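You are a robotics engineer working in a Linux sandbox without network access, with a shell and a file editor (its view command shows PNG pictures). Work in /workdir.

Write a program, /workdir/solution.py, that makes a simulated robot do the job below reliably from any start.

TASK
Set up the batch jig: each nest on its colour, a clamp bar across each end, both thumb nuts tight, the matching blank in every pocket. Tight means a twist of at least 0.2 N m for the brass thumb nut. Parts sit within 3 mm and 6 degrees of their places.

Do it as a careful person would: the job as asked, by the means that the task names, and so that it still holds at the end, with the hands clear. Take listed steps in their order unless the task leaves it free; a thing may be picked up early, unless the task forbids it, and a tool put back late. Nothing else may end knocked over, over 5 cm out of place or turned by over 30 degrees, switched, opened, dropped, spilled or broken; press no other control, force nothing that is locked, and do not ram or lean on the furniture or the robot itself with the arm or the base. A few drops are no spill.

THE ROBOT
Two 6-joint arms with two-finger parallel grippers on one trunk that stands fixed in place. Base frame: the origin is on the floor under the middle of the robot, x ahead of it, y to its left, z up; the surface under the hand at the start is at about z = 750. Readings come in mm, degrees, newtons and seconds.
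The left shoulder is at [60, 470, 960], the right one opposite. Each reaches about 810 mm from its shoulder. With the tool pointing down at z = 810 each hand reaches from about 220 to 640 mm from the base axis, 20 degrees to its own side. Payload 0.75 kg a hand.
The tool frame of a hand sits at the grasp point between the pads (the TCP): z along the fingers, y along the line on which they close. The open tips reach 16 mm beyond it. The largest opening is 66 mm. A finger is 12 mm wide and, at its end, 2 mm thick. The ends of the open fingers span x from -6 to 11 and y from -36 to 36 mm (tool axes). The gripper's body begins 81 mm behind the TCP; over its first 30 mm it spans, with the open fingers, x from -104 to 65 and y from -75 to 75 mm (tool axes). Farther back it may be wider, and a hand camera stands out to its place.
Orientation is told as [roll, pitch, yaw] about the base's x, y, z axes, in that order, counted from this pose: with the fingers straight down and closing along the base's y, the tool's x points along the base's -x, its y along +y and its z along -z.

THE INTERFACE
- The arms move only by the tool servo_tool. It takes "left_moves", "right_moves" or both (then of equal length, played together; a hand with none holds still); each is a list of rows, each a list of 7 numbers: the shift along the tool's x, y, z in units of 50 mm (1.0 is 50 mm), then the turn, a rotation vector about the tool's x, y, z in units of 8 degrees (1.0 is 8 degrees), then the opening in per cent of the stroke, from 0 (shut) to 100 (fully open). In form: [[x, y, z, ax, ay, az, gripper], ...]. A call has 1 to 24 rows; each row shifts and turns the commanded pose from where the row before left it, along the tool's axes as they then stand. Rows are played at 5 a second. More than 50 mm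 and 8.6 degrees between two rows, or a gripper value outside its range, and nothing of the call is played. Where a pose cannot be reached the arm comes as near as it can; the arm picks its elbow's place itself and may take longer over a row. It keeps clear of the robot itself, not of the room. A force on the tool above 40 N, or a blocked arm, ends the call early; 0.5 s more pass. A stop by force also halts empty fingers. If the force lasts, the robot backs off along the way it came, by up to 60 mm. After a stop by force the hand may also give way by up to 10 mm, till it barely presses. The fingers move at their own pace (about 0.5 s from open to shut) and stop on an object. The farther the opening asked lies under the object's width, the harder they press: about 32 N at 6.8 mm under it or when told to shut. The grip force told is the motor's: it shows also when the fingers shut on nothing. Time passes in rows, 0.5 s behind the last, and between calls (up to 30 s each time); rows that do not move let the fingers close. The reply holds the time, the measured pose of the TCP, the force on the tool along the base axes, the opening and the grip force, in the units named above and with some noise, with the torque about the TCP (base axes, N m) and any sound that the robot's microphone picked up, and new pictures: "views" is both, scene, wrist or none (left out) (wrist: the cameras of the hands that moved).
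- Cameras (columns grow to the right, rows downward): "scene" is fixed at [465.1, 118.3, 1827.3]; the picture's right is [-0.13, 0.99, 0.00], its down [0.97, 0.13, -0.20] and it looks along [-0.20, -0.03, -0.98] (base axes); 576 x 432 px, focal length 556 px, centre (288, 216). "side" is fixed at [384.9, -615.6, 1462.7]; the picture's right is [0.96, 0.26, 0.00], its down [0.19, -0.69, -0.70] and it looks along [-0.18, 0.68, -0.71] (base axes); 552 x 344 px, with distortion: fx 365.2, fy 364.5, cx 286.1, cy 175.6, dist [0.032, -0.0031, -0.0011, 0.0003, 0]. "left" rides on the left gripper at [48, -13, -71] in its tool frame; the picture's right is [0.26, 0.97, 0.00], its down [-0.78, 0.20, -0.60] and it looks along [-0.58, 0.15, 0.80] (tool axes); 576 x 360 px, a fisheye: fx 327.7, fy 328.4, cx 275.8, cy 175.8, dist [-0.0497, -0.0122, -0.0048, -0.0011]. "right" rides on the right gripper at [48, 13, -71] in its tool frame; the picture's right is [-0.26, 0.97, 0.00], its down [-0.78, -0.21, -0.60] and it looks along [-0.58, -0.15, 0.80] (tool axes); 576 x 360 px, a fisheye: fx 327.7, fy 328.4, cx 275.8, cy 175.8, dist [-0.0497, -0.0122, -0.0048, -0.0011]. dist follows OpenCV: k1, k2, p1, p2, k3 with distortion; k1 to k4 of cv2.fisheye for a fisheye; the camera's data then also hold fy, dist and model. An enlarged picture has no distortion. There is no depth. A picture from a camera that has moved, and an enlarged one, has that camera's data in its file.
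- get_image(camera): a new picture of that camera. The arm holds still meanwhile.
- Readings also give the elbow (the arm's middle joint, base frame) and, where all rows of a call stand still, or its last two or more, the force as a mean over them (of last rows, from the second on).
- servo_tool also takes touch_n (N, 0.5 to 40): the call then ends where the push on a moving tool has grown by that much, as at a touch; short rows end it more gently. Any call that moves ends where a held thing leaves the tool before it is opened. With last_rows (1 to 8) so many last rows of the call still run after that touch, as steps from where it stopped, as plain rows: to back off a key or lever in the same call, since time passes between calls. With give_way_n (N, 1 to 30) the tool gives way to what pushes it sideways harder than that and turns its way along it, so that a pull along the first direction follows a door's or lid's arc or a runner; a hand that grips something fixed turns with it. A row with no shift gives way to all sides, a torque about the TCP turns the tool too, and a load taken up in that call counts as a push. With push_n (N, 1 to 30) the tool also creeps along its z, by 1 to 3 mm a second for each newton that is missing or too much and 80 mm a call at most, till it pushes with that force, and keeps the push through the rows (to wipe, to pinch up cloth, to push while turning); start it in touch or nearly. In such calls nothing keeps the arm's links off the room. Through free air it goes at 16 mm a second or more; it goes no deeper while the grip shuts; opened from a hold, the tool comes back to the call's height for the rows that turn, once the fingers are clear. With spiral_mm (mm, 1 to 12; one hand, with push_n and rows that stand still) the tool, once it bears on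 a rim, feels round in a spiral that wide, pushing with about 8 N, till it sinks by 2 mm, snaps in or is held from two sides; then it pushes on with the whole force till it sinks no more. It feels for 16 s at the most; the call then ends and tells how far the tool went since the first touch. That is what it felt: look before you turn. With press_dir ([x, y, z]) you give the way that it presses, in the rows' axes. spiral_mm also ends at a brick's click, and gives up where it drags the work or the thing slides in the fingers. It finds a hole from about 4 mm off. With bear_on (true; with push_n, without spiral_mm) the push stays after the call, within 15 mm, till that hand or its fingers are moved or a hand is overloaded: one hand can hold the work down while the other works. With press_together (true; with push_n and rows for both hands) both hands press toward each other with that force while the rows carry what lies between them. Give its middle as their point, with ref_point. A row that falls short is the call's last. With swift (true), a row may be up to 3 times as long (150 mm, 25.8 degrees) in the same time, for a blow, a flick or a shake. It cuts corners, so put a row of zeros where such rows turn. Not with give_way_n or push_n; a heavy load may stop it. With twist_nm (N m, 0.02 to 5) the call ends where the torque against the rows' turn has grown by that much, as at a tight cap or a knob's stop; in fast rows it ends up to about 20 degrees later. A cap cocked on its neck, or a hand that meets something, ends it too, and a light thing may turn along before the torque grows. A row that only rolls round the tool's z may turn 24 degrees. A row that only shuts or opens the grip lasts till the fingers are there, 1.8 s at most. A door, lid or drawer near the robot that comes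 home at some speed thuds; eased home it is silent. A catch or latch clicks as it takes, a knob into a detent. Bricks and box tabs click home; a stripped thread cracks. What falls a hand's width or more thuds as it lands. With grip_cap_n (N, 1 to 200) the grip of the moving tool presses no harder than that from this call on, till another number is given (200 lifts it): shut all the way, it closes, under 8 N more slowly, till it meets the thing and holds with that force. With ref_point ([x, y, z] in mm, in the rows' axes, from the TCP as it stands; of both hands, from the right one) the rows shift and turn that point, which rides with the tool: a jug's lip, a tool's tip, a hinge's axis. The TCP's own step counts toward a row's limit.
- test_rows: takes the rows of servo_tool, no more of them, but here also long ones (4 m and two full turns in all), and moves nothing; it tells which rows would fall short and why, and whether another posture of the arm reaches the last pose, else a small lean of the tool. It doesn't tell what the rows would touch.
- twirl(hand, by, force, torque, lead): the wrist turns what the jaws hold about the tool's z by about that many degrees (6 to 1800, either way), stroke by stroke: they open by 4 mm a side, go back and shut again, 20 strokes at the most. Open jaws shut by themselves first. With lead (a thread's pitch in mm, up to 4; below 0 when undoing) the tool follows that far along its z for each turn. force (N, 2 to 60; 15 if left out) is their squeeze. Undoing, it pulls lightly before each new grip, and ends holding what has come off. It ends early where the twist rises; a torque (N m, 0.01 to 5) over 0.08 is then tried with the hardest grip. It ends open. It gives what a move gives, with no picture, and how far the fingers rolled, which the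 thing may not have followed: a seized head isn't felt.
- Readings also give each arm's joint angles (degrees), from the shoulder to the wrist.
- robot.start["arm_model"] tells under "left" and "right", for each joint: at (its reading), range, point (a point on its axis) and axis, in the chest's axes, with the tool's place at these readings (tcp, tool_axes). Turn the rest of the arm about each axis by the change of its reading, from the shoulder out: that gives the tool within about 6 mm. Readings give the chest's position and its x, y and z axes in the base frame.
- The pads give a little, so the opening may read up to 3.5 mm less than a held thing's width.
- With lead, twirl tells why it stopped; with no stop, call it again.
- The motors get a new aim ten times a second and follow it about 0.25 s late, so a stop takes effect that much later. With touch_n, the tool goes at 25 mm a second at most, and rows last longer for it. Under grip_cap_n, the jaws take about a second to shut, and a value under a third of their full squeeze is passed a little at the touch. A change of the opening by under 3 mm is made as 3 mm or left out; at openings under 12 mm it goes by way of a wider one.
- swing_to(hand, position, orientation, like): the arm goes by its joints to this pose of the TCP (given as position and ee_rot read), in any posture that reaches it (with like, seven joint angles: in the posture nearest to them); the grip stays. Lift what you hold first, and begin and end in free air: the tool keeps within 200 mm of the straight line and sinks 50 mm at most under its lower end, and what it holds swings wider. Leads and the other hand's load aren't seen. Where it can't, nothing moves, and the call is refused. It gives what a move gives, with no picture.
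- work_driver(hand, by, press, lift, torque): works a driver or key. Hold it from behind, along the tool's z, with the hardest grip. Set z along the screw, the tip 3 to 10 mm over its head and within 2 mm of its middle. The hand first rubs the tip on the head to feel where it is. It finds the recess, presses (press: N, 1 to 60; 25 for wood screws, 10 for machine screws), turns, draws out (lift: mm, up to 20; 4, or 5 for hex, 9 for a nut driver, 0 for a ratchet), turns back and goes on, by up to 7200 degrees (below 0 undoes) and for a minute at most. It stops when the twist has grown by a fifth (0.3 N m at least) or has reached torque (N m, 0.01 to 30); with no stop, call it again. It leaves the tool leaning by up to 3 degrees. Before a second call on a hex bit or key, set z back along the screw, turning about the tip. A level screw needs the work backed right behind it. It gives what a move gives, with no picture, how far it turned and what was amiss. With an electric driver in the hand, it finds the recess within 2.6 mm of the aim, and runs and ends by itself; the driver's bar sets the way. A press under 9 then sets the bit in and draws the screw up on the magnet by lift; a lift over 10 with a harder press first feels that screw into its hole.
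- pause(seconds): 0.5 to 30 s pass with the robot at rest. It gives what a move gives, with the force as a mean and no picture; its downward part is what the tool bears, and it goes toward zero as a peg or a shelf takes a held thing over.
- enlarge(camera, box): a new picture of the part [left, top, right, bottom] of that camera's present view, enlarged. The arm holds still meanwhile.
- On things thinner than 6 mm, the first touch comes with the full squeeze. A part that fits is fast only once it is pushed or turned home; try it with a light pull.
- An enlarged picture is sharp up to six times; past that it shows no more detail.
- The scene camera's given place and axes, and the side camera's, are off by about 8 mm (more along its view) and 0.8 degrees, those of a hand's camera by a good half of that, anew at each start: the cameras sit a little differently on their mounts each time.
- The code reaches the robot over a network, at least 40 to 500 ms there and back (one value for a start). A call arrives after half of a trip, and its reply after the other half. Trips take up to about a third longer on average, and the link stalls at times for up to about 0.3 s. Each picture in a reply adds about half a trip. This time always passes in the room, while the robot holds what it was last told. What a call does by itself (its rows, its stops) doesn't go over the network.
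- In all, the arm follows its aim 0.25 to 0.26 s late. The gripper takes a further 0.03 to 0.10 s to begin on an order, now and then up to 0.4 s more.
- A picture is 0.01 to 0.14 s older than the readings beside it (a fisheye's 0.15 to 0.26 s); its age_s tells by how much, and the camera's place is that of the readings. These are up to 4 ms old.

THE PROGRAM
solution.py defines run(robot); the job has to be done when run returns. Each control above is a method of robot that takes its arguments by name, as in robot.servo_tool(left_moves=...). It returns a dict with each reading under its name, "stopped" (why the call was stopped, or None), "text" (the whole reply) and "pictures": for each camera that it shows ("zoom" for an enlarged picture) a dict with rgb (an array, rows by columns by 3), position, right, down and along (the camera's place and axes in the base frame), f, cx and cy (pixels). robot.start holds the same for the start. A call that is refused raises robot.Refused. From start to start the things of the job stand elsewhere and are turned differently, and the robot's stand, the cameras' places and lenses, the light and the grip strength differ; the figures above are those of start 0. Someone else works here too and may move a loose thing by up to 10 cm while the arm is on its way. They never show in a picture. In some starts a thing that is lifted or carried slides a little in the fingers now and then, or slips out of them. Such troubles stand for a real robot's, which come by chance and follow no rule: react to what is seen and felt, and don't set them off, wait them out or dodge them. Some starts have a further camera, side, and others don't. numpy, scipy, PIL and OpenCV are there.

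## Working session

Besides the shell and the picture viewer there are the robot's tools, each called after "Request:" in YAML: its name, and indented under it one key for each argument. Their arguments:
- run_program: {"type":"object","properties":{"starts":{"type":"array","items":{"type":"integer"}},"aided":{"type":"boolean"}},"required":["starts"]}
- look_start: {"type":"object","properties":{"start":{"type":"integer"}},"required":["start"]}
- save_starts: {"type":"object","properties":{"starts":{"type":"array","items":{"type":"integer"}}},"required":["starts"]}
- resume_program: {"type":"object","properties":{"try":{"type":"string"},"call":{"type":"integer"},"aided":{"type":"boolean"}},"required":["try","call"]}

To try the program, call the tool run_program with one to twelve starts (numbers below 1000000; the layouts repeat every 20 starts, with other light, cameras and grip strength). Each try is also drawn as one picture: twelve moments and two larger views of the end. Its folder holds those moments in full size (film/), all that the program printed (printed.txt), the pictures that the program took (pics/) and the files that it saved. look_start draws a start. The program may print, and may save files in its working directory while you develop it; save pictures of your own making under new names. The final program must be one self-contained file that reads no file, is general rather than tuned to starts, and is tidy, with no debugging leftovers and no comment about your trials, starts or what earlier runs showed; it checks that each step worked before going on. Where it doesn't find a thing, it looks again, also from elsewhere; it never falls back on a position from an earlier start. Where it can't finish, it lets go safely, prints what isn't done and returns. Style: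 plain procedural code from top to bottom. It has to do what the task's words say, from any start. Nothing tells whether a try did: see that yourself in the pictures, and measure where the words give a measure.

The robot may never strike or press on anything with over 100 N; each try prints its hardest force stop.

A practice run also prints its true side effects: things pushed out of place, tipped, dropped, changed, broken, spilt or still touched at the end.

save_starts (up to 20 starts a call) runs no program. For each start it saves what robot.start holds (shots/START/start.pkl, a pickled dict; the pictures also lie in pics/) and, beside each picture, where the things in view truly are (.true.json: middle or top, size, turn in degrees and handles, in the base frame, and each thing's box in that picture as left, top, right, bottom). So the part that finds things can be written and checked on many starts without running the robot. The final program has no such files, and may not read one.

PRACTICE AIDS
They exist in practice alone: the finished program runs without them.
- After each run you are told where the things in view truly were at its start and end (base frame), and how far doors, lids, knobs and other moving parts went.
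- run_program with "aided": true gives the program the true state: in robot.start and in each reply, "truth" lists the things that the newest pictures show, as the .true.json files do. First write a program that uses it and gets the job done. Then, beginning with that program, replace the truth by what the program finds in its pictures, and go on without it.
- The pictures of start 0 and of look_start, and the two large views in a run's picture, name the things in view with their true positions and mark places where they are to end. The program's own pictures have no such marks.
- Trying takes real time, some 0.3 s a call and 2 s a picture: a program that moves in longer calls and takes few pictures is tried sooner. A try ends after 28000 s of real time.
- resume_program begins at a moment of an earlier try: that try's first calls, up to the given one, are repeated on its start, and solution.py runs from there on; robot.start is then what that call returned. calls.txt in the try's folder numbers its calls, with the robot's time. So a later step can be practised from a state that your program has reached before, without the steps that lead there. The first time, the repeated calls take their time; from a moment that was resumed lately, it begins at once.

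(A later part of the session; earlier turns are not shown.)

```bash
cd /workdir; ls; wc -l src/*.py; cat src/a_head.py src/b_shapes.py src/c_vision.py
```

```text
dev
dev_solution.py
jig.py
pics
resume.txt
runs
shots
solution.py
src
start0
tools
view
   72 src/a_head.py
  150 src/b_shapes.py
  210 src/c_vision.py
  229 src/d_arms.py
  106 src/e_calibrate.py
  121 src/f_survey.py
  115 src/g_plan.py
  104 src/h_handle.py
  135 src/i_seat.py
   56 src/j_job.py
 1298 total
"""Set up the batch jig: nests, clamp bars, thumb nuts, blanks.

The fixed camera finds the things. Each arm is calibrated on the jig with its hand camera, and
every grip and every insertion is aimed by fitting edge models of the parts to hand pictures.
Lengths are in mm, angles in degrees; poses are 4 x 4 matrices in a frame whose table is level.
"""
import itertools
from types import SimpleNamespace as Record

import cv2
import numpy as np
from numpy.linalg import inv, norm
from scipy.optimize import least_squares
from scipy.spatial import ConvexHull
from scipy.spatial.transform import Rotation


class Trouble(Exception):
    """A step did not go as it should; the table has to be looked over again."""


# ---------------------------------------------------------------- poses

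def frame(axes, origin=(0, 0, 0)):
    pose = np.eye(4)
    pose[:3, :3], pose[:3, 3] = axes, origin
    return pose


def shift(x=0, y=0, z=0):
    return frame(np.eye(3), (x, y, z))


def turn(axis, angle):
    i, j = {'x': (1, 2), 'y': (2, 0), 'z': (0, 1)}[axis]
    pose = np.eye(4)
    pose[i, i] = pose[j, j] = np.cos(np.radians(angle))
    pose[j, i] = np.sin(np.radians(angle))
    pose[i, j] = -pose[j, i]
    return pose


def from_six(six):
    """The pose of a shift and a rotation vector."""
    return frame(Rotation.from_rotvec(six[3:], degrees=True).as_matrix(), six[:3])


def to_six(pose):
    return np.r_[pose[:3, 3], Rotation.from_matrix(pose[:3, :3]).as_rotvec(degrees=True)]


def apply(pose, points):
    return points @ pose[:3, :3].T + pose[:3, 3]


def heading(pose):
    return np.degrees(np.arctan2(pose[1, 0], pose[0, 0]))


def tilt(pose):
    return np.degrees(np.arccos(np.clip(pose[2, 2], -1, 1)))


def level(pose, z):
    """The same place and heading, lying flat at height z."""
    return shift(*pose[:2, 3], z) @ turn('z', heading(pose))


def apart(a, b):
    return norm(a[:2, 3] - b[:2, 3])


# ---------------------------------------------------------------- shapes

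def polygon(corners, across):
    a = 2 * np.pi * np.arange(corners) / corners
    return across / 2 * np.c_[np.cos(a), np.sin(a)]


def circle(diameter):
    return polygon(40 if diameter > 15 else 16, diameter)


def hexagon(across_flats):
    return polygon(6, across_flats / np.cos(np.pi / 6))


def rectangle(length, width):
    return np.array([[1, -1], [1, 1], [-1, 1], [-1, -1]]) * [length / 2, width / 2]


def layer(outline, z):
    return np.c_[outline, np.full(len(outline), z)]


def edge_samples(a, b, face1, face2, step):
    """Rows of point, direction and the two face normals along the edge from a to b."""
    count = int(np.ceil(norm(b - a) / step))
    points = a + np.outer((np.arange(count) + 0.5) / count, b - a)
    return np.hstack([points, np.tile(np.r_[(b - a) / norm(b - a), face1, face2], (count, 1))])


def solid(corners, step=2.0, marks=(), fillet=0.5):
    """A convex body; marks are the outlines of holes and prints on its top."""
    hull = ConvexHull(corners)
    normals, edges = hull.equations[:, :3], []
    for f, k in itertools.product(range(len(normals)), range(3)):
        g = hull.neighbors[f, k]
        if g > f and normals[f] @ normals[g] < 0.999:
            a, b = corners[np.delete(hull.simplices[f], k)]
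            inset = 0.29 * fillet * (normals[f] + normals[g]) * (normals[f] @ normals[g] < 0.3)
            edges.append(edge_samples(a - inset, b - inset, normals[f], normals[g], step))
    up = np.array([0, 0, 1.0])
    for outline in marks:
        ring = layer(outline, corners[:, 2].max())
        edges += [edge_samples(a, b, up, 0 * up, step) for a, b in zip(ring, np.roll(ring, -1, 0))]
    return Record(corners=corners, planes=np.unique(hull.equations.round(4), axis=0),
                  edges=np.vstack(edges))


def prism(outline, low, high, **more):
    return solid(np.vstack([layer(outline, low), layer(outline, high)]), **more)


def patches(colour, xs, ys, z):
    return colour, layer(np.array(list(itertools.product(xs, ys)), float), z)


def kind(solids, paint, symmetry, height, width=0, pinch=0, offsets=(0,)):
    """symmetry: the turn that leaves it the same; width: across the grip; pinch: the height
    of the finger tips over its foot; offsets: where along its length it may be taken."""
    return Record(solids=solids, paint=paint, symmetry=symmetry, height=height, width=width,
                  pinch=pinch, offsets=offsets)


def nest_kind(colour, pocket):
    marks = [pocket + [x, 0] for x in POCKETS] + [circle(9) + [x, 0] for x in (-PIN, PIN)]
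    return kind([prism(rectangle(196, 41), 0, 10, marks=marks)],
                [patches(colour, (-70, -23.5, 23.5, 70), (-14, -7, 0, 7, 14), 10)],
                180, 10, 41, 1.5, (0, -24, -45))


def blank_kind(colour, outline, symmetry, width):
    spots = np.linspace(-6, 6, 5)
    return kind([prism(outline, 0, 24, step=1.2)], [patches(colour, spots, spots, 24)],
                symmetry, 24, width, 12)


def jig_kind():
    half = np.array([[110.5, -8.6], [110.5, 8.6], [68, 8.6], [68, 11.8], [-68, 11.8], [-68, 8.6]])
    stripes = [np.vstack([half, -half]) + [0, y] for y in ROWS.values()]
    solids = [prism(rectangle(226, 156), 0, PLATE, marks=stripes, step=3)]
    for x, y in itertools.product((-PIN, PIN), ROWS.values()):
        top, tip = (39, 4.6) if y else (STUD, 6.4)
        rings = [layer(polygon(12, d) + [x, y], z) for d, z in ((8, PLATE), (8, top - 3), (tip, top))]
        solids.append(solid(np.vstack(rings), step=6))
    paint = [patches(colour, (-104, -97, -72, 72, 97, 104), (y - 4, y + 4), PLATE)
             for colour, y in ROWS.items()]
    return kind(solids, paint, 360, PLATE)


def nut_kind():
    head = [layer(circle(d), z) for d, z in ((26, 8), (26, 19.7), (23.6, 21))]
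    solids = [solid(np.vstack(head), step=1.2, marks=[circle(8.3)]), prism(circle(16), 0, 8)]
    return kind(solids, [('brass', layer(circle(16), 21))], 0, 21, 26, 10)


TABLE = 750.0
PLATE, STUD = 14.0, 42.0                    # heights over the table
PIN, POCKETS = 84.0, (-47.0, 0.0, 47.0)     # places along a nest
ROWS = {'red': -45.0, 'green': 45.0, 'blue': 0.0}
BLANK_FOR = {'red': 'seal', 'green': 'hexagon', 'blue': 'cube'}
KINDS = {
    'jig': jig_kind(),
    'red nest': nest_kind('red', circle(28)),
    'green nest': nest_kind('green', hexagon(25.6)),
    'blue nest': nest_kind('blue', rectangle(25, 25)),
    'bar': kind([prism(rectangle(118, 18), 0, 10,
                       marks=[circle(9.4) + [y, 0] for y in ROWS.values()])],
                [patches('black', (-33, -22, -12, 12, 22, 33), (-4, 0, 4), 10)],
                180, 10, 18, 1.5, (0, -22)),
    'nut': nut_kind(),
    'seal': blank_kind('brass', circle(27), 0, 27),
    'hexagon': blank_kind('copper', hexagon(24.6), 60, 24.6),
    'cube': blank_kind('steel', rectangle(24, 24), 90, 24),
}


def bodies(name, pose):
    return [(pose, body) for body in KINDS[name].solids]


def finger_solids():
    """The wedge and the knuckle of the finger on the +y side, at an opening of zero."""
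    wedge = np.array([[-1.6, 0, 16], [8.4, 0, 16], [-1.6, 1.6, 16], [8.4, 1.6, 16],
                      [-17.1, 4.05, -30], [17.2, 5, -30], [-17.1, 21, -30], [17.8, 21, -30]])
    profile = [(-18, -30), (18, -30), (28, -42), (32, -52), (30, -75), (-28, -75)]
    knuckle = np.array([[x, y, z] for x, z in profile for y in (4.5, 21 - (z + 30) / 3)], float)
    return [solid(wedge, 1.5, fillet=0), solid(knuckle, 5, fillet=0)]


FINGER = finger_solids()
PAD = 3.2       # the middle of the finger tips along the tool's x
HOUSING = np.vstack([solid(np.array(list(itertools.product(*box)), float), 8).edges[:, :3] for box in (
    ((-28, 28), (-76, 76), (-99, -73)), ((40, 66), (-23, 23), (-100, -70)),
    ((-110, -68), (-21, 21), (-138, -97)), ((-36, 36), (-36, 36), (-230, -99)))])


def fingers(tool, gap):
    return [(tool @ np.diag([1, side, 1, 1]) @ shift(y=gap / 2), body)
            for side in (1, -1) for body in FINGER]


def outline_points(model):
    return np.vstack([apply(pose, np.vstack([body.corners, body.edges[::2, :3]]))
                      for pose, body in model])


def hand_points(gap):
    return np.vstack([outline_points(fingers(np.eye(4), gap)), HOUSING])


# ---------------------------------------------------------------- pictures

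SWELL = 0.4    # pixels


def make_view(picture, pose=None):
    """A picture with its lens and its camera's pose."""
    if pose is None:
        pose = frame(np.array([picture['right'], picture['down'], picture['along']]).T,
                     picture['position'])
    rgb = cv2.GaussianBlur(np.asarray(picture['rgb'], np.float32), (0, 0), 0.6)
    return Record(rgb=rgb, pose=pose, centre=np.array([picture['cx'], picture['cy']]) - 0.5,
                  focal=np.array([picture['f'], picture.get('fy', picture['f'])]),
                  fisheye=picture['dist'] if picture.get('model') == 'fisheye' else None)


def project(view, points):
    local = apply(inv(view.pose), points)
    if view.fisheye is None:
        scale = 1 / np.maximum(local[..., 2], 1e-3)
    else:
        radius = np.hypot(local[..., 0], local[..., 1]) + 1e-9
        angle = np.minimum(np.arctan2(radius, local[..., 2]), 1.2)
        scale = angle * np.polyval([*view.fisheye[3::-1], 1], angle ** 2) / radius
    return local[..., :2] * scale[..., None] * view.focal + view.centre


def in_picture(view, pixels, border=2):
    return ((pixels > border) & (pixels < np.array(view.rgb.shape[1::-1]) - 1 - border)).all(-1)


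def sample(view, pixels):
    return cv2.remap(view.rgb, pixels.astype(np.float32), None, cv2.INTER_LINEAR,
                     borderMode=cv2.BORDER_REPLICATE)


def hidden(view, points, screens):
    """Which points have one of the (pose, solid) screens between them and the camera."""
    covered = np.zeros(len(points), bool)
    for pose, body in screens:
        local, eye = apply(inv(pose), points), apply(inv(pose), view.pose[:3, 3])
        start = local @ body.planes[:, :3].T + body.planes[:, 3]
        end = body.planes[:, :3] @ eye + body.planes[:, 3]
        crossing = start / (start - end + 1e-9)
        enter = np.where(start > end, crossing, 0).max(1)
        leave = np.where(start < end, crossing, 1).min(1)
        covered |= np.maximum(enter, 0) < np.minimum(leave, 1)
    return covered


def visible_edges(view, model, screens):
    """The edges of the model that the camera can see: points, directions, the way out of the
    body where they are its outline, and weights."""
    found = []
    for k, (pose, body) in enumerate(model):
        sight = apply(inv(pose), view.pose[:3, 3]) - body.edges[:, :3]
        face1, face2 = body.edges[:, 6:9], body.edges[:, 9:12]
        front1, front2 = ((sight * face).sum(1) / norm(sight, axis=1) for face in (face1, face2))
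        crease = (np.minimum(front1, front2) > 0.15) & ((face1 * face2).sum(1) < 0.8)
        outward = (face1 + face2) * (front1 * front2 < 0)[:, None]
        rows = np.c_[apply(pose, body.edges[:, :3]), body.edges[:, 3:6] @ pose[:3, :3].T,
                     outward @ pose[:3, :3].T, np.where(crease, 0.5, 1)]
        rows = rows[crease | ((front1 > 0) != (front2 > 0))]
        rows = rows[in_picture(view, project(view, rows[:, :3]), 4)]
        found.append(rows[~hidden(view, rows[:, :3], model[:k] + model[k + 1:] + screens)])
    return np.hsplit(np.vstack(found), [3, 6, 9])


def edge_peaks(view, pixels, along, across, reach):
    """Places and strengths of the colour steps on a line across each edge point."""
    steps = np.arange(-reach - 1, reach + 1.01, 0.5)
    lines = pixels[:, None] + steps[:, None] * across[:, None]
    colours = sum(sample(view, lines + k * along[:, None]) for k in (-1.2, 0, 1.2)) / 3
    slope = norm(colours[:, 2:] - colours[:, :-2], axis=2)
    before, here, after = slope[:, :-2], slope[:, 1:-1], slope[:, 2:]
    places = steps[2:-2] + 0.25 * (before - after) / np.minimum(before - 2 * here + after, -1e-6)
    peak = (here > before) & (here >= after)
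    return np.where(peak, places, 0), peak * here ** 2 / (here ** 2 + 50)


def fit(view, model, pose, play, screens=(), blur=4.0):
    """Move the model, a list of (pose, solid) that rides with pose, onto the picture's edges.

    play: how far each of the six coordinates may be off, in the axes of pose; blur: how many
    pixels the edges may be off at first. A seventh coordinate lets the outline swell or shrink
    a little, as light and shadow make it. Gives the new pose, the share of the edges that was
    found, and the spread that is left."""
    prior, now = np.diag(1 / np.square([*play, SWELL])), pose
    for width in np.geomspace(blur, 0.7, 2 + int(np.log2(blur) * 1.5)):
        moved = now @ inv(pose)
        points, ways, outward, trust = visible_edges(view, [(moved @ p, b) for p, b in model], list(screens))
        if len(points) < 12:
            return Record(pose=pose, share=0.0, count=0, spread=np.diag(np.square(play)))
        pixels = project(view, points)
        along = project(view, points + 0.05 * ways) - pixels
        along /= norm(along, axis=1)[:, None] + 1e-12
        across = along[:, ::-1] * [1, -1]
        places, strength = edge_peaks(view, pixels, along, across, np.ceil(2.5 * width))
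        local = apply(inv(now), points)
        nudged = [apply(now @ from_six(0.01 * e), local) for e in np.eye(6)] + [points + 0.01 * outward]
        slopes = np.stack([((project(view, p) - pixels) * across).sum(1) / 0.01 for p in nudged], 1)
        slopes[:, 6] = np.sign(slopes[:, 6].round(3))
        step, gone = np.zeros(7), np.r_[to_six(inv(pose) @ now), 0]
        for _ in range(4):
            near = strength * np.exp(-0.5 * ((places - (slopes @ step)[:, None]) / width) ** 2)
            total = near.sum(1) + 1e-9
            weight = trust[:, 0] * total / (total + 0.15)
            weight *= min(1, 40 / weight.sum()) / (0.5 * width) ** 2
            spread = inv(slopes.T @ (slopes * weight[:, None]) + prior)
            step = spread @ (slopes.T @ (weight * (near * places).sum(1) / total) - prior @ gone)
        now = now @ from_six(step[:6])
    match = (strength * np.exp(-0.5 * (places - (slopes @ step)[:, None]) ** 2)).max(1)
    return Record(pose=now, share=np.average(match, weights=trust[:, 0]), count=len(match),
                  spread=spread[:6, :6], swell=step[6])


def sweep(view, name, z, low, high, headings, grain, count):
    """The likeliest flat poses of a thing whose foot is at height z and whose middle lies
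    between low and high, by the edge directions in a plan view at the height of its top."""
    edges = KINDS[name].solids[0].edges
    edges = edges[np.maximum(edges[:, 8], edges[:, 11]) > 0.99]
    rim = int(norm(edges[:, :2], axis=1).max() / grain) + 3
    xs, ys = (np.arange(a - rim * grain, b + rim * grain, grain) for a, b in zip(low, high))
    plane = np.dstack([*np.meshgrid(xs, ys), np.full((len(ys), len(xs)), z + KINDS[name].height)])
    pixels = project(view, plane)
    plan = cv2.GaussianBlur(sample(view, pixels), (0, 0), 0.7)
    gx, gy = (cv2.Sobel(plan, -1, *order, scale=1 / 8) for order in ((1, 0), (0, 1)))
    scale = in_picture(view, pixels) / ((gx * gx + gy * gy).sum(2) + 40)
    fields = [(f.sum(2) * scale).astype(np.float32) for f in (gy * gy - gx * gx, -2 * gx * gy)]
    scores = []
    for angle in headings:
        spots = np.round(apply(turn('z', angle), edges[:, :3])[:, 1::-1] / grain).astype(int) + rim
        doubled = 2 * (np.arctan2(edges[:, 4], edges[:, 3]) + np.radians(angle))
        score = 0
        for field, values in zip(fields, (np.cos(doubled), np.sin(doubled))):
            pattern = np.zeros((2 * rim + 1, 2 * rim + 1), np.float32)
            np.add.at(pattern, tuple(spots.T), values / len(edges))
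            score = score + cv2.matchTemplate(field, pattern, cv2.TM_CCORR)
        scores.append(score)
    best = np.max(scores, 0)
    peaks = np.argwhere(best == cv2.dilate(best, np.ones((9, 9), np.uint8)))
    peaks = peaks[np.argsort(-best[tuple(peaks.T)])[:count]]
    return [shift(xs[j + rim], ys[i + rim], z) @ turn('z', headings[np.argmax([s[i, j] for s in scores])])
            for i, j in peaks]


# Each colour is one or more boxes of (hue, saturation, value), from low to high.
COLOURS = {
    'red': [((-20, 0.22, 0.2), (9, 1, 1))],
    'green': [((115, 0.22, 0.15), (178, 1, 1))],
    'blue': [((200, 0.38, 0.2), (245, 1, 1))],
    'black': [((120, 0, 0), (290, 0.55, 0.5)), ((-60, 0, 0), (300, 0.2, 0.5))],
    'brass': [((37, 0.2, 0.25), (80, 1, 1))],
    'copper': [((14, 0.2, 0.25), (40, 1, 1))],
    'steel': [((130, 0, 0.3), (250, 0.4, 1)), ((-60, 0, 0.3), (300, 0.15, 1))],
}


def colour_match(view, name, pose, screens=()):
    """The share of a thing's top that has the right colour; glare counts as nearly right."""
    votes = [0.5]
    for colour, spots in KINDS[name].paint:
        points = apply(pose, spots)
        rgb = sample(view, project(view, points)[None]) / 255
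        hsv = cv2.cvtColor(rgb, cv2.COLOR_RGB2HSV)[0]
        hsv[:, 0] = (hsv[:, 0] + 60) % 360 - 60
        right = np.any([((hsv >= a) & (hsv <= b)).all(1) for a, b in COLOURS[colour]], 0)
        glare = (rgb[0, :, :2] > 0.94).all(1)
        seen = in_picture(view, project(view, points)) & ~hidden(view, points, screens)
        votes += list(np.maximum(right, 0.8 * glare)[seen])
    return np.mean(votes)


def judge(view, name, pose, play, screens=(), blur=3.0):
    """Fit one thing and score it by its edges and its colour."""
    result = fit(view, bodies(name, pose), pose, play, screens, blur)
    result.name = name
    result.score = result.share * (0.4 + 0.6 * colour_match(view, name, result.pose, screens))
    return result


def encloses(name, pose, point, margin=0.0):
    """Whether the point lies over the thing's outline, widened by margin."""
    half = KINDS[name].solids[0].corners[:, :2].max(0) + margin
    return bool((abs(apply(inv(pose), point)[:2]) < half).all())


def sightings(view, name, low, high, count, z=TABLE, screens=(), taken=()):
    """Places between low and high where the picture may show such a thing, best first."""
    long = KINDS[name].symmetry >= 180
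    headings = np.arange(0, min(KINDS[name].symmetry, 180) or 1, 2.5 if long else 10)
    poses = sweep(view, name, z, low, high, headings, 2 if long else 1, 4 * count)
    poses = [p for p in poses if not any(encloses(t.name, t.pose, p[:3, 3]) for t in taken)][:count]
    if name == 'jig':
        poses += [p @ turn('z', 180) for p in poses]
    found = [judge(view, name, p, (5, 5, 0.5, 0.2, 0.2, 5), screens) for p in poses]
    return sorted(found, key=lambda f: -f.score)


def choose(found, wanted, least):
    """The best sightings that do not overlap, as many of each name as are wanted."""
    chosen = []
    for f in sorted(found, key=lambda f: -f.score):
        room = wanted.count(f.name) > [c.name for c in chosen].count(f.name)
        if room and f.score > least and not any(
                encloses(a.name, a.pose, b.pose[:3, 3], 8) for c in chosen for a, b in ((c, f), (f, c))):
            chosen.append(f)
    return chosen
```

```bash
cd /workdir; cat src/d_arms.py src/e_calibrate.py src/f_survey.py
```

```text
# ---------------------------------------------------------------- arms

UPPER_ARM, CRANK = np.hypot(300, 59.55), np.degrees(np.arctan2(59.55, 300))
FOREARM, HAND = 300.0, 199.6
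LOWEST = np.array([-160, -95, 22, -165, -100, -168])
HIGHEST = np.array([160, 66, 168, 165, 120, 168])
DOWN = np.diag([-1.0, 1, -1, 1])
# A joint stops short of its aim by about BAND; SLACK takes it well back through that play.
BAND = np.array([0.35, 1.0, 0.55, 0.3, 0.3, 0.3])
SLACK = np.array([1.3, 2.6, 1.7, 1.4, 1.4, 1.4])


def shoulder(side):
    return np.array([60.0, -470 * side, 960])


def forward(side, q):
    return (shift(*shoulder(side)) @ turn('z', side * q[0]) @ turn('y', q[1] + CRANK)
            @ shift(z=UPPER_ARM) @ turn('y', q[2] - CRANK - 90) @ shift(x=FOREARM)
            @ turn('x', side * q[3]) @ turn('y', q[4]) @ turn('x', side * q[5])
            @ shift(x=HAND) @ turn('y', 90))


def inverse(side, pose):
    """The two postures, one for each bend of the wrist, that give this pose of the tool."""
    x, y, z = pose[:3, 3] - HAND * pose[:3, 2] - shoulder(side)
    cosine = (x * x + y * y + z * z - UPPER_ARM ** 2 - FOREARM ** 2) / (2 * UPPER_ARM * FOREARM)
    if abs(cosine) > 1:
        return []
    bend = np.arccos(cosine)
    lift = np.arctan2(np.hypot(x, y), z) - np.arctan2(FOREARM * np.sin(bend), UPPER_ARM + FOREARM * cosine)
    swivel, lift, bend = np.degrees([np.arctan2(y, x), lift, bend])
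    w = (turn('z', swivel) @ turn('y', lift + bend - 90)).T @ pose @ turn('y', -90)
    return [np.r_[side * swivel, lift - CRANK, bend + CRANK, np.degrees([
        side * np.arctan2(s * w[1, 0], -s * w[2, 0]), s * np.arccos(np.clip(w[0, 0], -1, 1)),
        side * np.arctan2(s * w[0, 1], s * w[0, 2])])] for s in (1, -1)]


def make_arm(robot, name, side):
    mount = shift(48, 12.8 * side, -70.8) @ turn('z', 90 + 14.83 * side) @ turn('x', -36.62)
    arm = Record(robot=robot, name=name, side=side, drawn_mount=mount, mount=mount,
                 offsets=np.zeros(6), base=np.zeros(3), calibrated=False, held=None, hold=None, key=None,
                 sag=np.array([0, -1.4, 0, 0, 0, 0.0]))
    note(arm, robot.start)
    arm.aim = arm.joints
    return arm


def note(arm, reply):
    """Take over the arm's readings; the pose is read more finely than the joints."""
    axes = Rotation.from_euler('xyz', reply[arm.name + '_ee_rot'], degrees=True).as_matrix()
    rough = np.delete(reply[arm.name + '_joint angles'], 2)
    fine = inverse(arm.side, frame(axes, reply[arm.name + '_position']) @ DOWN)
    arm.joints = next((q for q in fine if abs(q - rough).max() < 3), rough)
    arm.gap = reply[arm.name + '_finger_gap']
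    arm.moment = np.array(reply[arm.name + '_moment'])


def tool_pose(arm, q=None):
    """Where the tool truly is at these readings of the joints, or at the present ones."""
    return shift(*arm.base) @ forward(arm.side, (arm.joints if q is None else q) + arm.offsets)


def postures(arm, pose):
    found = [q - arm.offsets for q in inverse(arm.side, shift(*-arm.base) @ pose)]
    return [q for q in found if (q > LOWEST).all() and (q < HIGHEST).all()]


def posture(arm, pose, like=None):
    """The joint readings for this pose that are nearest to the given or the present ones."""
    like = arm.joints if like is None else like
    found = [q for q in postures(arm, pose) if abs(q - like).max() < 100]
    if not found:
        raise Trouble('the %s arm cannot get there' % arm.name)
    return min(found, key=lambda q: abs(q - like).max())


def command(arm, control, **arguments):
    try:
        reply = control(**arguments)
    except arm.robot.Refused as reason:
        raise Trouble('a move was refused: %s' % reason)
    note(arm, reply)
    return reply


def swing(arm, aim):
    pose = forward(arm.side, aim)
    angles = Rotation.from_matrix((pose @ DOWN)[:3, :3]).as_euler('xyz', degrees=True)
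    reply = command(arm, arm.robot.swing_to, hand=arm.name, position=pose[:3, 3].tolist(),
                    orientation=angles.tolist(), like=np.insert(aim, 2, 0).tolist())
    arm.aim = aim
    if reply['stopped']:
        raise Trouble('the %s arm was stopped: %s' % (arm.name, reply['stopped']))


def set_gap(arm, gap):
    opening = float(min(1.5 * gap + 0.7, 100)) if gap else 0.0
    command(arm, arm.robot.servo_tool, views='none', **{arm.name + '_moves': [[0.0] * 6 + [opening]]})


def approach(arm, pose, tolerance=1.0, tries=3):
    """Come down to the pose with every joint moving the way it does in a descent, and lead
    each by what it stopped short, so that friction leaves the tool where it should be."""
    want = posture(arm, pose)
    above = posture(arm, shift(z=10) @ pose, want)
    way = np.where(abs(want - above) > 0.1, np.sign(want - above), np.sign(want - arm.joints))
    for attempt in range(tries):
        arm.lead = arm.sag + way * BAND
        if ((want - arm.joints) * way < -0.1).any() or tool_pose(arm)[2, 3] < pose[2, 3] + 10:
            swing(arm, above + arm.lead - way * SLACK)
        swing(arm, want + arm.lead)
        miss = to_six(inv(pose) @ tool_pose(arm))
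        arm.sag = arm.sag + np.clip(want - arm.joints, -2, 2) * (0.5 if norm(miss[:3]) < 1 else 0.9)
        if norm(miss[:3]) < tolerance and norm(miss[3:]) < tolerance:
            break


def lower(arm, pose):
    """Go on down after an approach; gives how far above the pose the tool stays."""
    swing(arm, posture(arm, pose) + arm.lead)
    return tool_pose(arm)[2, 3] - pose[2, 3]


def rise(arm, height):
    """Go straight up: the aims are first taken across the joints' play."""
    here, target = arm.joints, raised(arm, arm.joints, height)
    way = np.where(abs(target - here) > 0.01 * height, np.sign(target - here), 0)
    swing(arm, here + 0.15 * (target - here) + arm.sag + way * BAND)
    swing(arm, target + arm.sag + way * BAND)


def raised(arm, q, height):
    """The posture that much higher, drawn in a little where the arm is too short for it."""
    pose = shift(z=height) @ tool_pose(arm, q)
    inward = (shoulder(arm.side) - pose[:3, 3]) * [1, 1, 0]
    for share in (0, 0.01, 0.02, 0.04, 0.08, 0.15):
        for other in postures(arm, shift(*share * inward) @ pose):
            if abs(other - q).max() < 70:
                return other
    return q - [0, height / 8, 0, 0, 0, 0]


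def hand_view(arm):
    command(arm, arm.robot.pause, seconds=0.5)
    picture = arm.robot.get_image(camera=arm.name)['pictures'][arm.name]
    return make_view(picture, tool_pose(arm) @ arm.mount)


def close_view(arm, view, model):
    """An enlargement of the part of a hand picture that shows the model."""
    pixels = project(view, outline_points(model))
    box = np.clip([pixels.min(0) - 15, pixels.max(0) + 15], 0, view.rgb.shape[1::-1])
    zoom = arm.robot.enlarge(camera=arm.name, box=box.round().ravel().tolist())['pictures']['zoom']
    return make_view(zoom, view.pose)


# ---------------------------------------------------------------- keeping clear

MAP_CORNER, MAP_CELLS, MAP_CELL = np.array([0.0, -900]), (450, 900), 2.0
PLATFORM_EDGE, PLATFORM_TOP = 160.0, 915.0


def far_edge(world):
    """Behind the jig stand things that are not the job's."""
    return outline_points(bodies('jig', world.jig.pose)[:1])[:, 0].max()


def height_map(world, margin, without=()):
    """How high the things on the table reach, each widened by margin."""
    heights = np.full(MAP_CELLS, TABLE, np.float32)
    for behind, height in ((22, 45), (220, 300)):
        heights[int((far_edge(world) + behind - MAP_CORNER[0]) / MAP_CELL):] = TABLE + height
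    tops = [apply(pose, body.corners) for thing in [world.jig] + world.parts
            if not any(thing is other for other in without)
            for pose, body in bodies(thing.name, thing.pose)]
    for corners in sorted(tops, key=lambda c: c[:, 2].max()):
        cells = np.round((corners[:, :2] - MAP_CORNER) / MAP_CELL).astype(np.int32)
        cv2.fillConvexPoly(heights, cv2.convexHull(cells[:, ::-1].copy()), float(corners[:, 2].max()))
    size = 2 * int(margin / MAP_CELL) + 1
    return cv2.dilate(heights, cv2.getStructuringElement(cv2.MORPH_ELLIPSE, (size, size)))


def headroom(arm, heights, points):
    """How far the points could sink before they touch; below zero where they do."""
    cells = np.round((points[:, :2] - MAP_CORNER) / MAP_CELL).astype(int)
    ground = heights[tuple(np.clip(cells, 0, np.array(MAP_CELLS) - 1).T)]
    ground = np.where(points[:, 0] < PLATFORM_EDGE + arm.base[0], PLATFORM_TOP, ground)
    return (points[:, 2] - ground).min()


def travel(world, arm, target):
    """Swing to a posture, by way of points high enough to clear everything."""
    heights = height_map(world, 14, [arm.held])
    points = hand_points(arm.gap)
    if arm.held:
        points = np.vstack([points, outline_points(bodies(arm.held.name, arm.hold))])

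    def room(a, b):
        steps = np.linspace(a, b, 3 + int(abs(a - b).max() / 4))
        return min(headroom(arm, heights, apply(tool_pose(arm, q), points)) for q in steps)

    for up, over in sorted(itertools.product((0, 25, 50, 90, 140, 200), repeat=2), key=sum):
        first, last = raised(arm, arm.joints, up), raised(arm, target, over)
        if room(first, last) > (16 if arm.calibrated else 45):
            break
    if up:
        rise(arm, up)
    for q in [last, target] if over else [target]:
        swing(arm, q + arm.sag)


def park(world, arm):
    """Out of the fixed camera's view and the other arm's way."""
    pose = shift(160, -580 * arm.side, 1060) @ turn('z', -45 * arm.side) @ DOWN
    target = inverse(arm.side, pose)[0]
    if abs(target - arm.joints).max() > 6:
        if world.jig:
            travel(world, arm, target)
        else:
            swing(arm, target)


def take_turn(world, arm):
    for other in world.arms:
        if other is not arm:
            park(world, other)


# ---------------------------------------------------------------- calibration

def viewpoint(arm, spot, yaw, lean, height):
    """The pose of the tool from which its camera, that high over the spot, sees it just
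    beyond the finger tips."""
    pose = turn('z', yaw) @ turn('y', -lean) @ DOWN
    camera = pose @ arm.drawn_mount
    sight = camera[:3, :3] @ [0, -0.25, 1]
    return shift(*(spot + sight * height / sight[2] - camera[:3, 3])) @ pose


def viewing_postures(world, arm, spot, count, heights=(190, 250)):
    """Postures that show the spot, as unlike each other as they can be."""
    ground, points, found = height_map(world, 40), hand_points(66), []
    for yaw, lean, height in itertools.product(range(0, 360, 20), range(-30, 36, 13), heights):
        pose = viewpoint(arm, spot, yaw, lean, height)
        if headroom(arm, ground, apply(pose, points)) > 55:
            found += [(abs(lean) + height / 10, q) for q in postures(arm, pose)
                      if q[4] > 15 and abs(q[3]) < 70 and q[2] > 28]
    found = [q for _, q in sorted(found, key=lambda entry: entry[0])]
    chosen = found[:1]
    while len(chosen) < min(count, len(found)):
        chosen.append(max(found, key=lambda q: min(norm((q - c) * [3, 1, 1, 1, 1, 0.5]) for c in chosen)))
    return sorted(chosen, key=lambda q: q[5])


def fit_mount(arm, views):
    """Where the camera sits, from the open fingers: they alone stay sharp in the mean picture."""
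    view = Record(**dict(vars(views[0]), rgb=np.mean([v.rgb for v in views], 0), pose=arm.drawn_mount))
    starts = [shift(*p) for p in itertools.product((-6, 0, 6), (-6, 0, 6), (-6, 6))]
    best = max((fit(view, fingers(p, 66)[::2], p, (6, 6, 6, 0.3, 0.3, 0.3), fingers(p, 66)[1::2], 8)
                for p in starts), key=lambda f: f.share)
    if best.share < 0.45:
        raise Trouble('the %s camera does not show its fingers' % arm.name)
    best = fit(view, fingers(best.pose, 66)[::2], best.pose, (2, 2, 2, 0.2, 0.2, 0.2),
               fingers(best.pose, 66)[1::2], 2)
    arm.mount = inv(best.pose) @ arm.drawn_mount


def adjust_arm(arm, jig, sights):
    """Find the joints' offsets and the base's place that explain (joints, jig as seen, spread)."""
    floor = np.diag([0.5, 0.5, 0.5, 0.15, 0.15, 0.15]) ** 2
    scales = [np.linalg.cholesky(inv(spread + floor)).T for _, _, spread in sights]

    def misses(x):
        arm.offsets, arm.base = x[:6], x[6:]
        found = [scale @ to_six(inv(jig) @ tool_pose(arm, q) @ arm.mount @ seen)
                 for (q, seen, _), scale in zip(sights, scales)]
        return np.concatenate(found + [x / [1.2, 1.2, 1.5, 3, 3, 3, 15, 15, 4]])

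    best = least_squares(misses, np.r_[arm.offsets, arm.base], loss='soft_l1', f_scale=1.5)
    return norm(misses(best.x)[:-9].reshape(-1, 6), axis=1)


def hand_screens(arm, view):
    """What hides the table in a hand picture: the fingers and what they hold."""
    tool = view.pose @ inv(arm.mount)
    return fingers(tool, arm.gap) + (bodies(arm.held.name, tool @ arm.hold) if arm.held else [])


def assembly(world, without=None):
    """The jig with all that is seated on it."""
    return [body for thing in [world.jig] + [p for p in world.parts if p.seat and p is not without]
            for body in bodies(thing.name, thing.pose)]


def find_jig(world, arm, view, reach):
    """The jig in a hand picture; reach: how far it may be off."""
    screens, pose = hand_screens(arm, view), world.jig.pose
    starts, play, blur = [level(pose, TABLE)], (3, 3, 2, 0.6, 0.6, 1.5), 6
    if reach > 5:
        starts = sweep(view, 'jig', TABLE, pose[:2, 3] - reach, pose[:2, 3] + reach,
                       heading(pose) + np.arange(-12, 13, 2), 3, 4)
        play, blur = (15, 15, 12, 4, 4, 4), 12
    found = [fit(view, [(s @ inv(pose) @ p, b) for p, b in assembly(world)], s, play, screens, blur)
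             for s in starts]
    return max(found, key=lambda f: f.share * colour_match(view, 'jig', f.pose, screens))


def calibrate(world, arm):
    """Look at the jig from several postures and learn how the readings differ from the truth."""
    take_turn(world, arm)
    set_gap(arm, 70)
    shots = []
    for q in viewing_postures(world, arm, world.jig.pose[:3, 3], 8):
        travel(world, arm, q)
        shots.append((arm.joints, hand_view(arm)))
    learn_arm(world, arm, shots)


def learn_arm(world, arm, shots):
    arm.offsets, arm.base = np.zeros(6), np.zeros(3)
    fit_mount(arm, [view for _, view in shots])
    for reach in (50, 12, 0):
        sights = []
        for q, view in shots:
            view.pose = tool_pose(arm, q) @ arm.mount
            seen = find_jig(world, arm, view, reach)
            if seen.share > 0.55 and seen.count > 150:
                sights.append((q, inv(view.pose) @ seen.pose, seen.spread))
        misses = adjust_arm(arm, world.jig.pose, sights) if sights else np.zeros(0)
    if (misses < 6).sum() < max(3, len(shots) / 2):
        raise Trouble('the %s hand camera does not find the jig' % arm.name)
    arm.calibrated = True


# ---------------------------------------------------------------- finding the things

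SURE = 0.62     # the score from which a sighting needs no second look


def make_seats():
    """Every place on the jig, in the order of the job; entry: how high its way in begins."""
    seats = [(0 if y else 1, colour + ' nest', shift(0, y, PLATE), STUD - PLATE - 3 * bool(y))
             for colour, y in ROWS.items()]
    for x in (-PIN, PIN):
        seats += [(2, 'bar', shift(x, 0, PLATE + 10) @ turn('z', 90), STUD - PLATE - 10),
                  (3, 'nut', shift(x, 0, PLATE + 20), STUD - PLATE - 20)]
    seats += [(4, BLANK_FOR[colour], shift(x, y, PLATE), 10)
              for colour, y in ROWS.items() for x in POCKETS]
    return [Record(stage=stage, name=name, pose=pose, entry=entry, part=None, done=False)
            for stage, name, pose, entry in sorted(seats, key=lambda seat: seat[0])]


def scene_view(robot):
    """The fixed camera's picture, with the table pieced together from enlargements."""
    whole = robot.get_image(camera='scene')['pictures']['scene']
    size = np.array(whole['rgb'].shape[1::-1])
    table = layer(np.array(list(itertools.product(range(170, 700, 10), range(-650, 651, 10)))), TABLE)
    pixels = project(make_view(whole), table)
    low, high, tile = np.maximum(pixels.min(0), 0), np.minimum(pixels.max(0), size), size / 3
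    rgb = cv2.resize(whole['rgb'], None, fx=3, fy=3, interpolation=cv2.INTER_CUBIC)
    for corner in itertools.product(*(np.linspace(a, b - t, int(np.ceil((b - a) / t)))
                                      for a, b, t in zip(low, high, tile))):
        if ((pixels > corner) & (pixels < corner + tile)).all(1).sum() > 20:
            box = np.r_[corner, corner + tile].tolist()
            zoom = robot.enlarge(camera='scene', box=box)['pictures']['zoom']
            k = 3 * whole['f'] / zoom['f']
            offset = [3 * whole[c] - 0.5 - k * (zoom[c] - 0.5) for c in ('cx', 'cy')]
            cv2.warpAffine(zoom['rgb'], np.c_[k * np.eye(2), offset], rgb.shape[1::-1], rgb,
                           borderMode=cv2.BORDER_TRANSPARENT)
    return make_view(dict(whole, rgb=rgb, fy=3 * whole['f'], **{c: 3 * whole[c] for c in ('f', 'cx', 'cy')}))


def move_jig(world, pose):
    for thing in [p for p in world.parts if p.seat]:
        thing.pose = pose @ inv(world.jig.pose) @ thing.pose
    world.jig.pose = pose


def survey_jig(world, view):
    if not any(part.seat for part in world.parts):
        best = sightings(view, 'jig', (200, -400), (700, 400), 4)[0]
        if best.score < 0.4:
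            raise Trouble('the jig is not in sight')
        world.jig = Record(name='jig', pose=level(best.pose, TABLE))
        return
    old = world.jig.pose
    starts = sweep(view, 'jig', TABLE, old[:2, 3] - 120, old[:2, 3] + 120,
                   heading(old) + np.arange(-45, 46, 2.5), 2, 8)
    best = max((fit(view, [(s @ inv(old) @ p, b) for p, b in assembly(world)], s, (5, 5, 0.5, 0.2, 0.2, 3))
                for s in [level(old, TABLE)] + starts), key=lambda f: f.share)
    move_jig(world, level(best.pose, TABLE))


def loose_sightings(world, view, wanted, low, high, screens=(), count=40):
    long = [name for name in wanted if KINDS[name].symmetry == 180]
    found = [f for name in sorted(set(long))
             for f in sightings(view, name, low, high, 5, screens=screens, taken=[world.jig])]
    taken = [world.jig] + choose(found, long, 0.5)
    return found + [f for name in sorted(set(wanted) - set(long))
                    for f in sightings(view, name, low, high, count, screens=screens, taken=taken)]


def look_closer(world, spot, wanted):
    """What a hand's camera sees round a spot on the table."""
    for arm in sorted(world.arms, key=lambda arm: norm(shoulder(arm.side) - spot)):
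        for q in viewing_postures(world, arm, spot, 1):
            take_turn(world, arm)
            travel(world, arm, q)
            view = hand_view(arm)
            high = np.minimum(spot[:2] + 90, [far_edge(world) + 25, np.inf])
            return loose_sightings(world, view, wanted, spot[:2] - 90, high, fingers(tool_pose(arm), arm.gap), 10)
    return []


def survey(world):
    """Find the jig and the loose parts anew; look at the doubtful ones from close by."""
    for arm in world.arms:
        park(world, arm)
    view = scene_view(world.robot)
    survey_jig(world, view)
    wanted = [seat.name for seat in world.seats if not seat.part]
    known = [part for part in world.parts if part.seat]
    for arm in world.arms:
        if arm.held:
            wanted.remove(arm.held.name)
            arm.held.pose = shift(z=TABLE)
            known.append(arm.held)
    low, high = np.array([170, -650]), np.array([far_edge(world) + 25, 650])
    found = loose_sightings(world, view, wanted, low, high)

    def keep(least):
        chosen = choose(found, wanted, least)
        world.parts = known + [Record(name=f.name, pose=level(f.pose, TABLE), seat=None) for f in chosen]
        return chosen

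    keep(0.3)
    for arm in world.arms:
        if not arm.calibrated:
            calibrate(world, arm)
    spots = [np.array([x, y, TABLE]) for y in range(-540, 541, 120) for x in (high[0] - 75, high[0] - 200)]
    looked = []
    while len(choose(found, wanted, SURE)) < len(wanted):
        doubtful = [f.pose[:3, 3] for f in keep(0.3) if f.score <= SURE]
        spot = next((s for s in doubtful + spots if all(norm(s - t) > 35 for t in looked)), None)
        if spot is None:
            break
        looked.append(spot)
        found = [f for f in found if f.score > SURE or norm(f.pose[:3, 3] - spot) > 35]
        found += look_closer(world, spot, wanted)
    keep(0.5)
    if world.bounds is None:
        corners = outline_points([b for t in [world.jig] + world.parts for b in bodies(t.name, t.pose)])
        world.bounds = corners[:, :2].min(0) + 3, corners[:, :2].max(0) - 3
```

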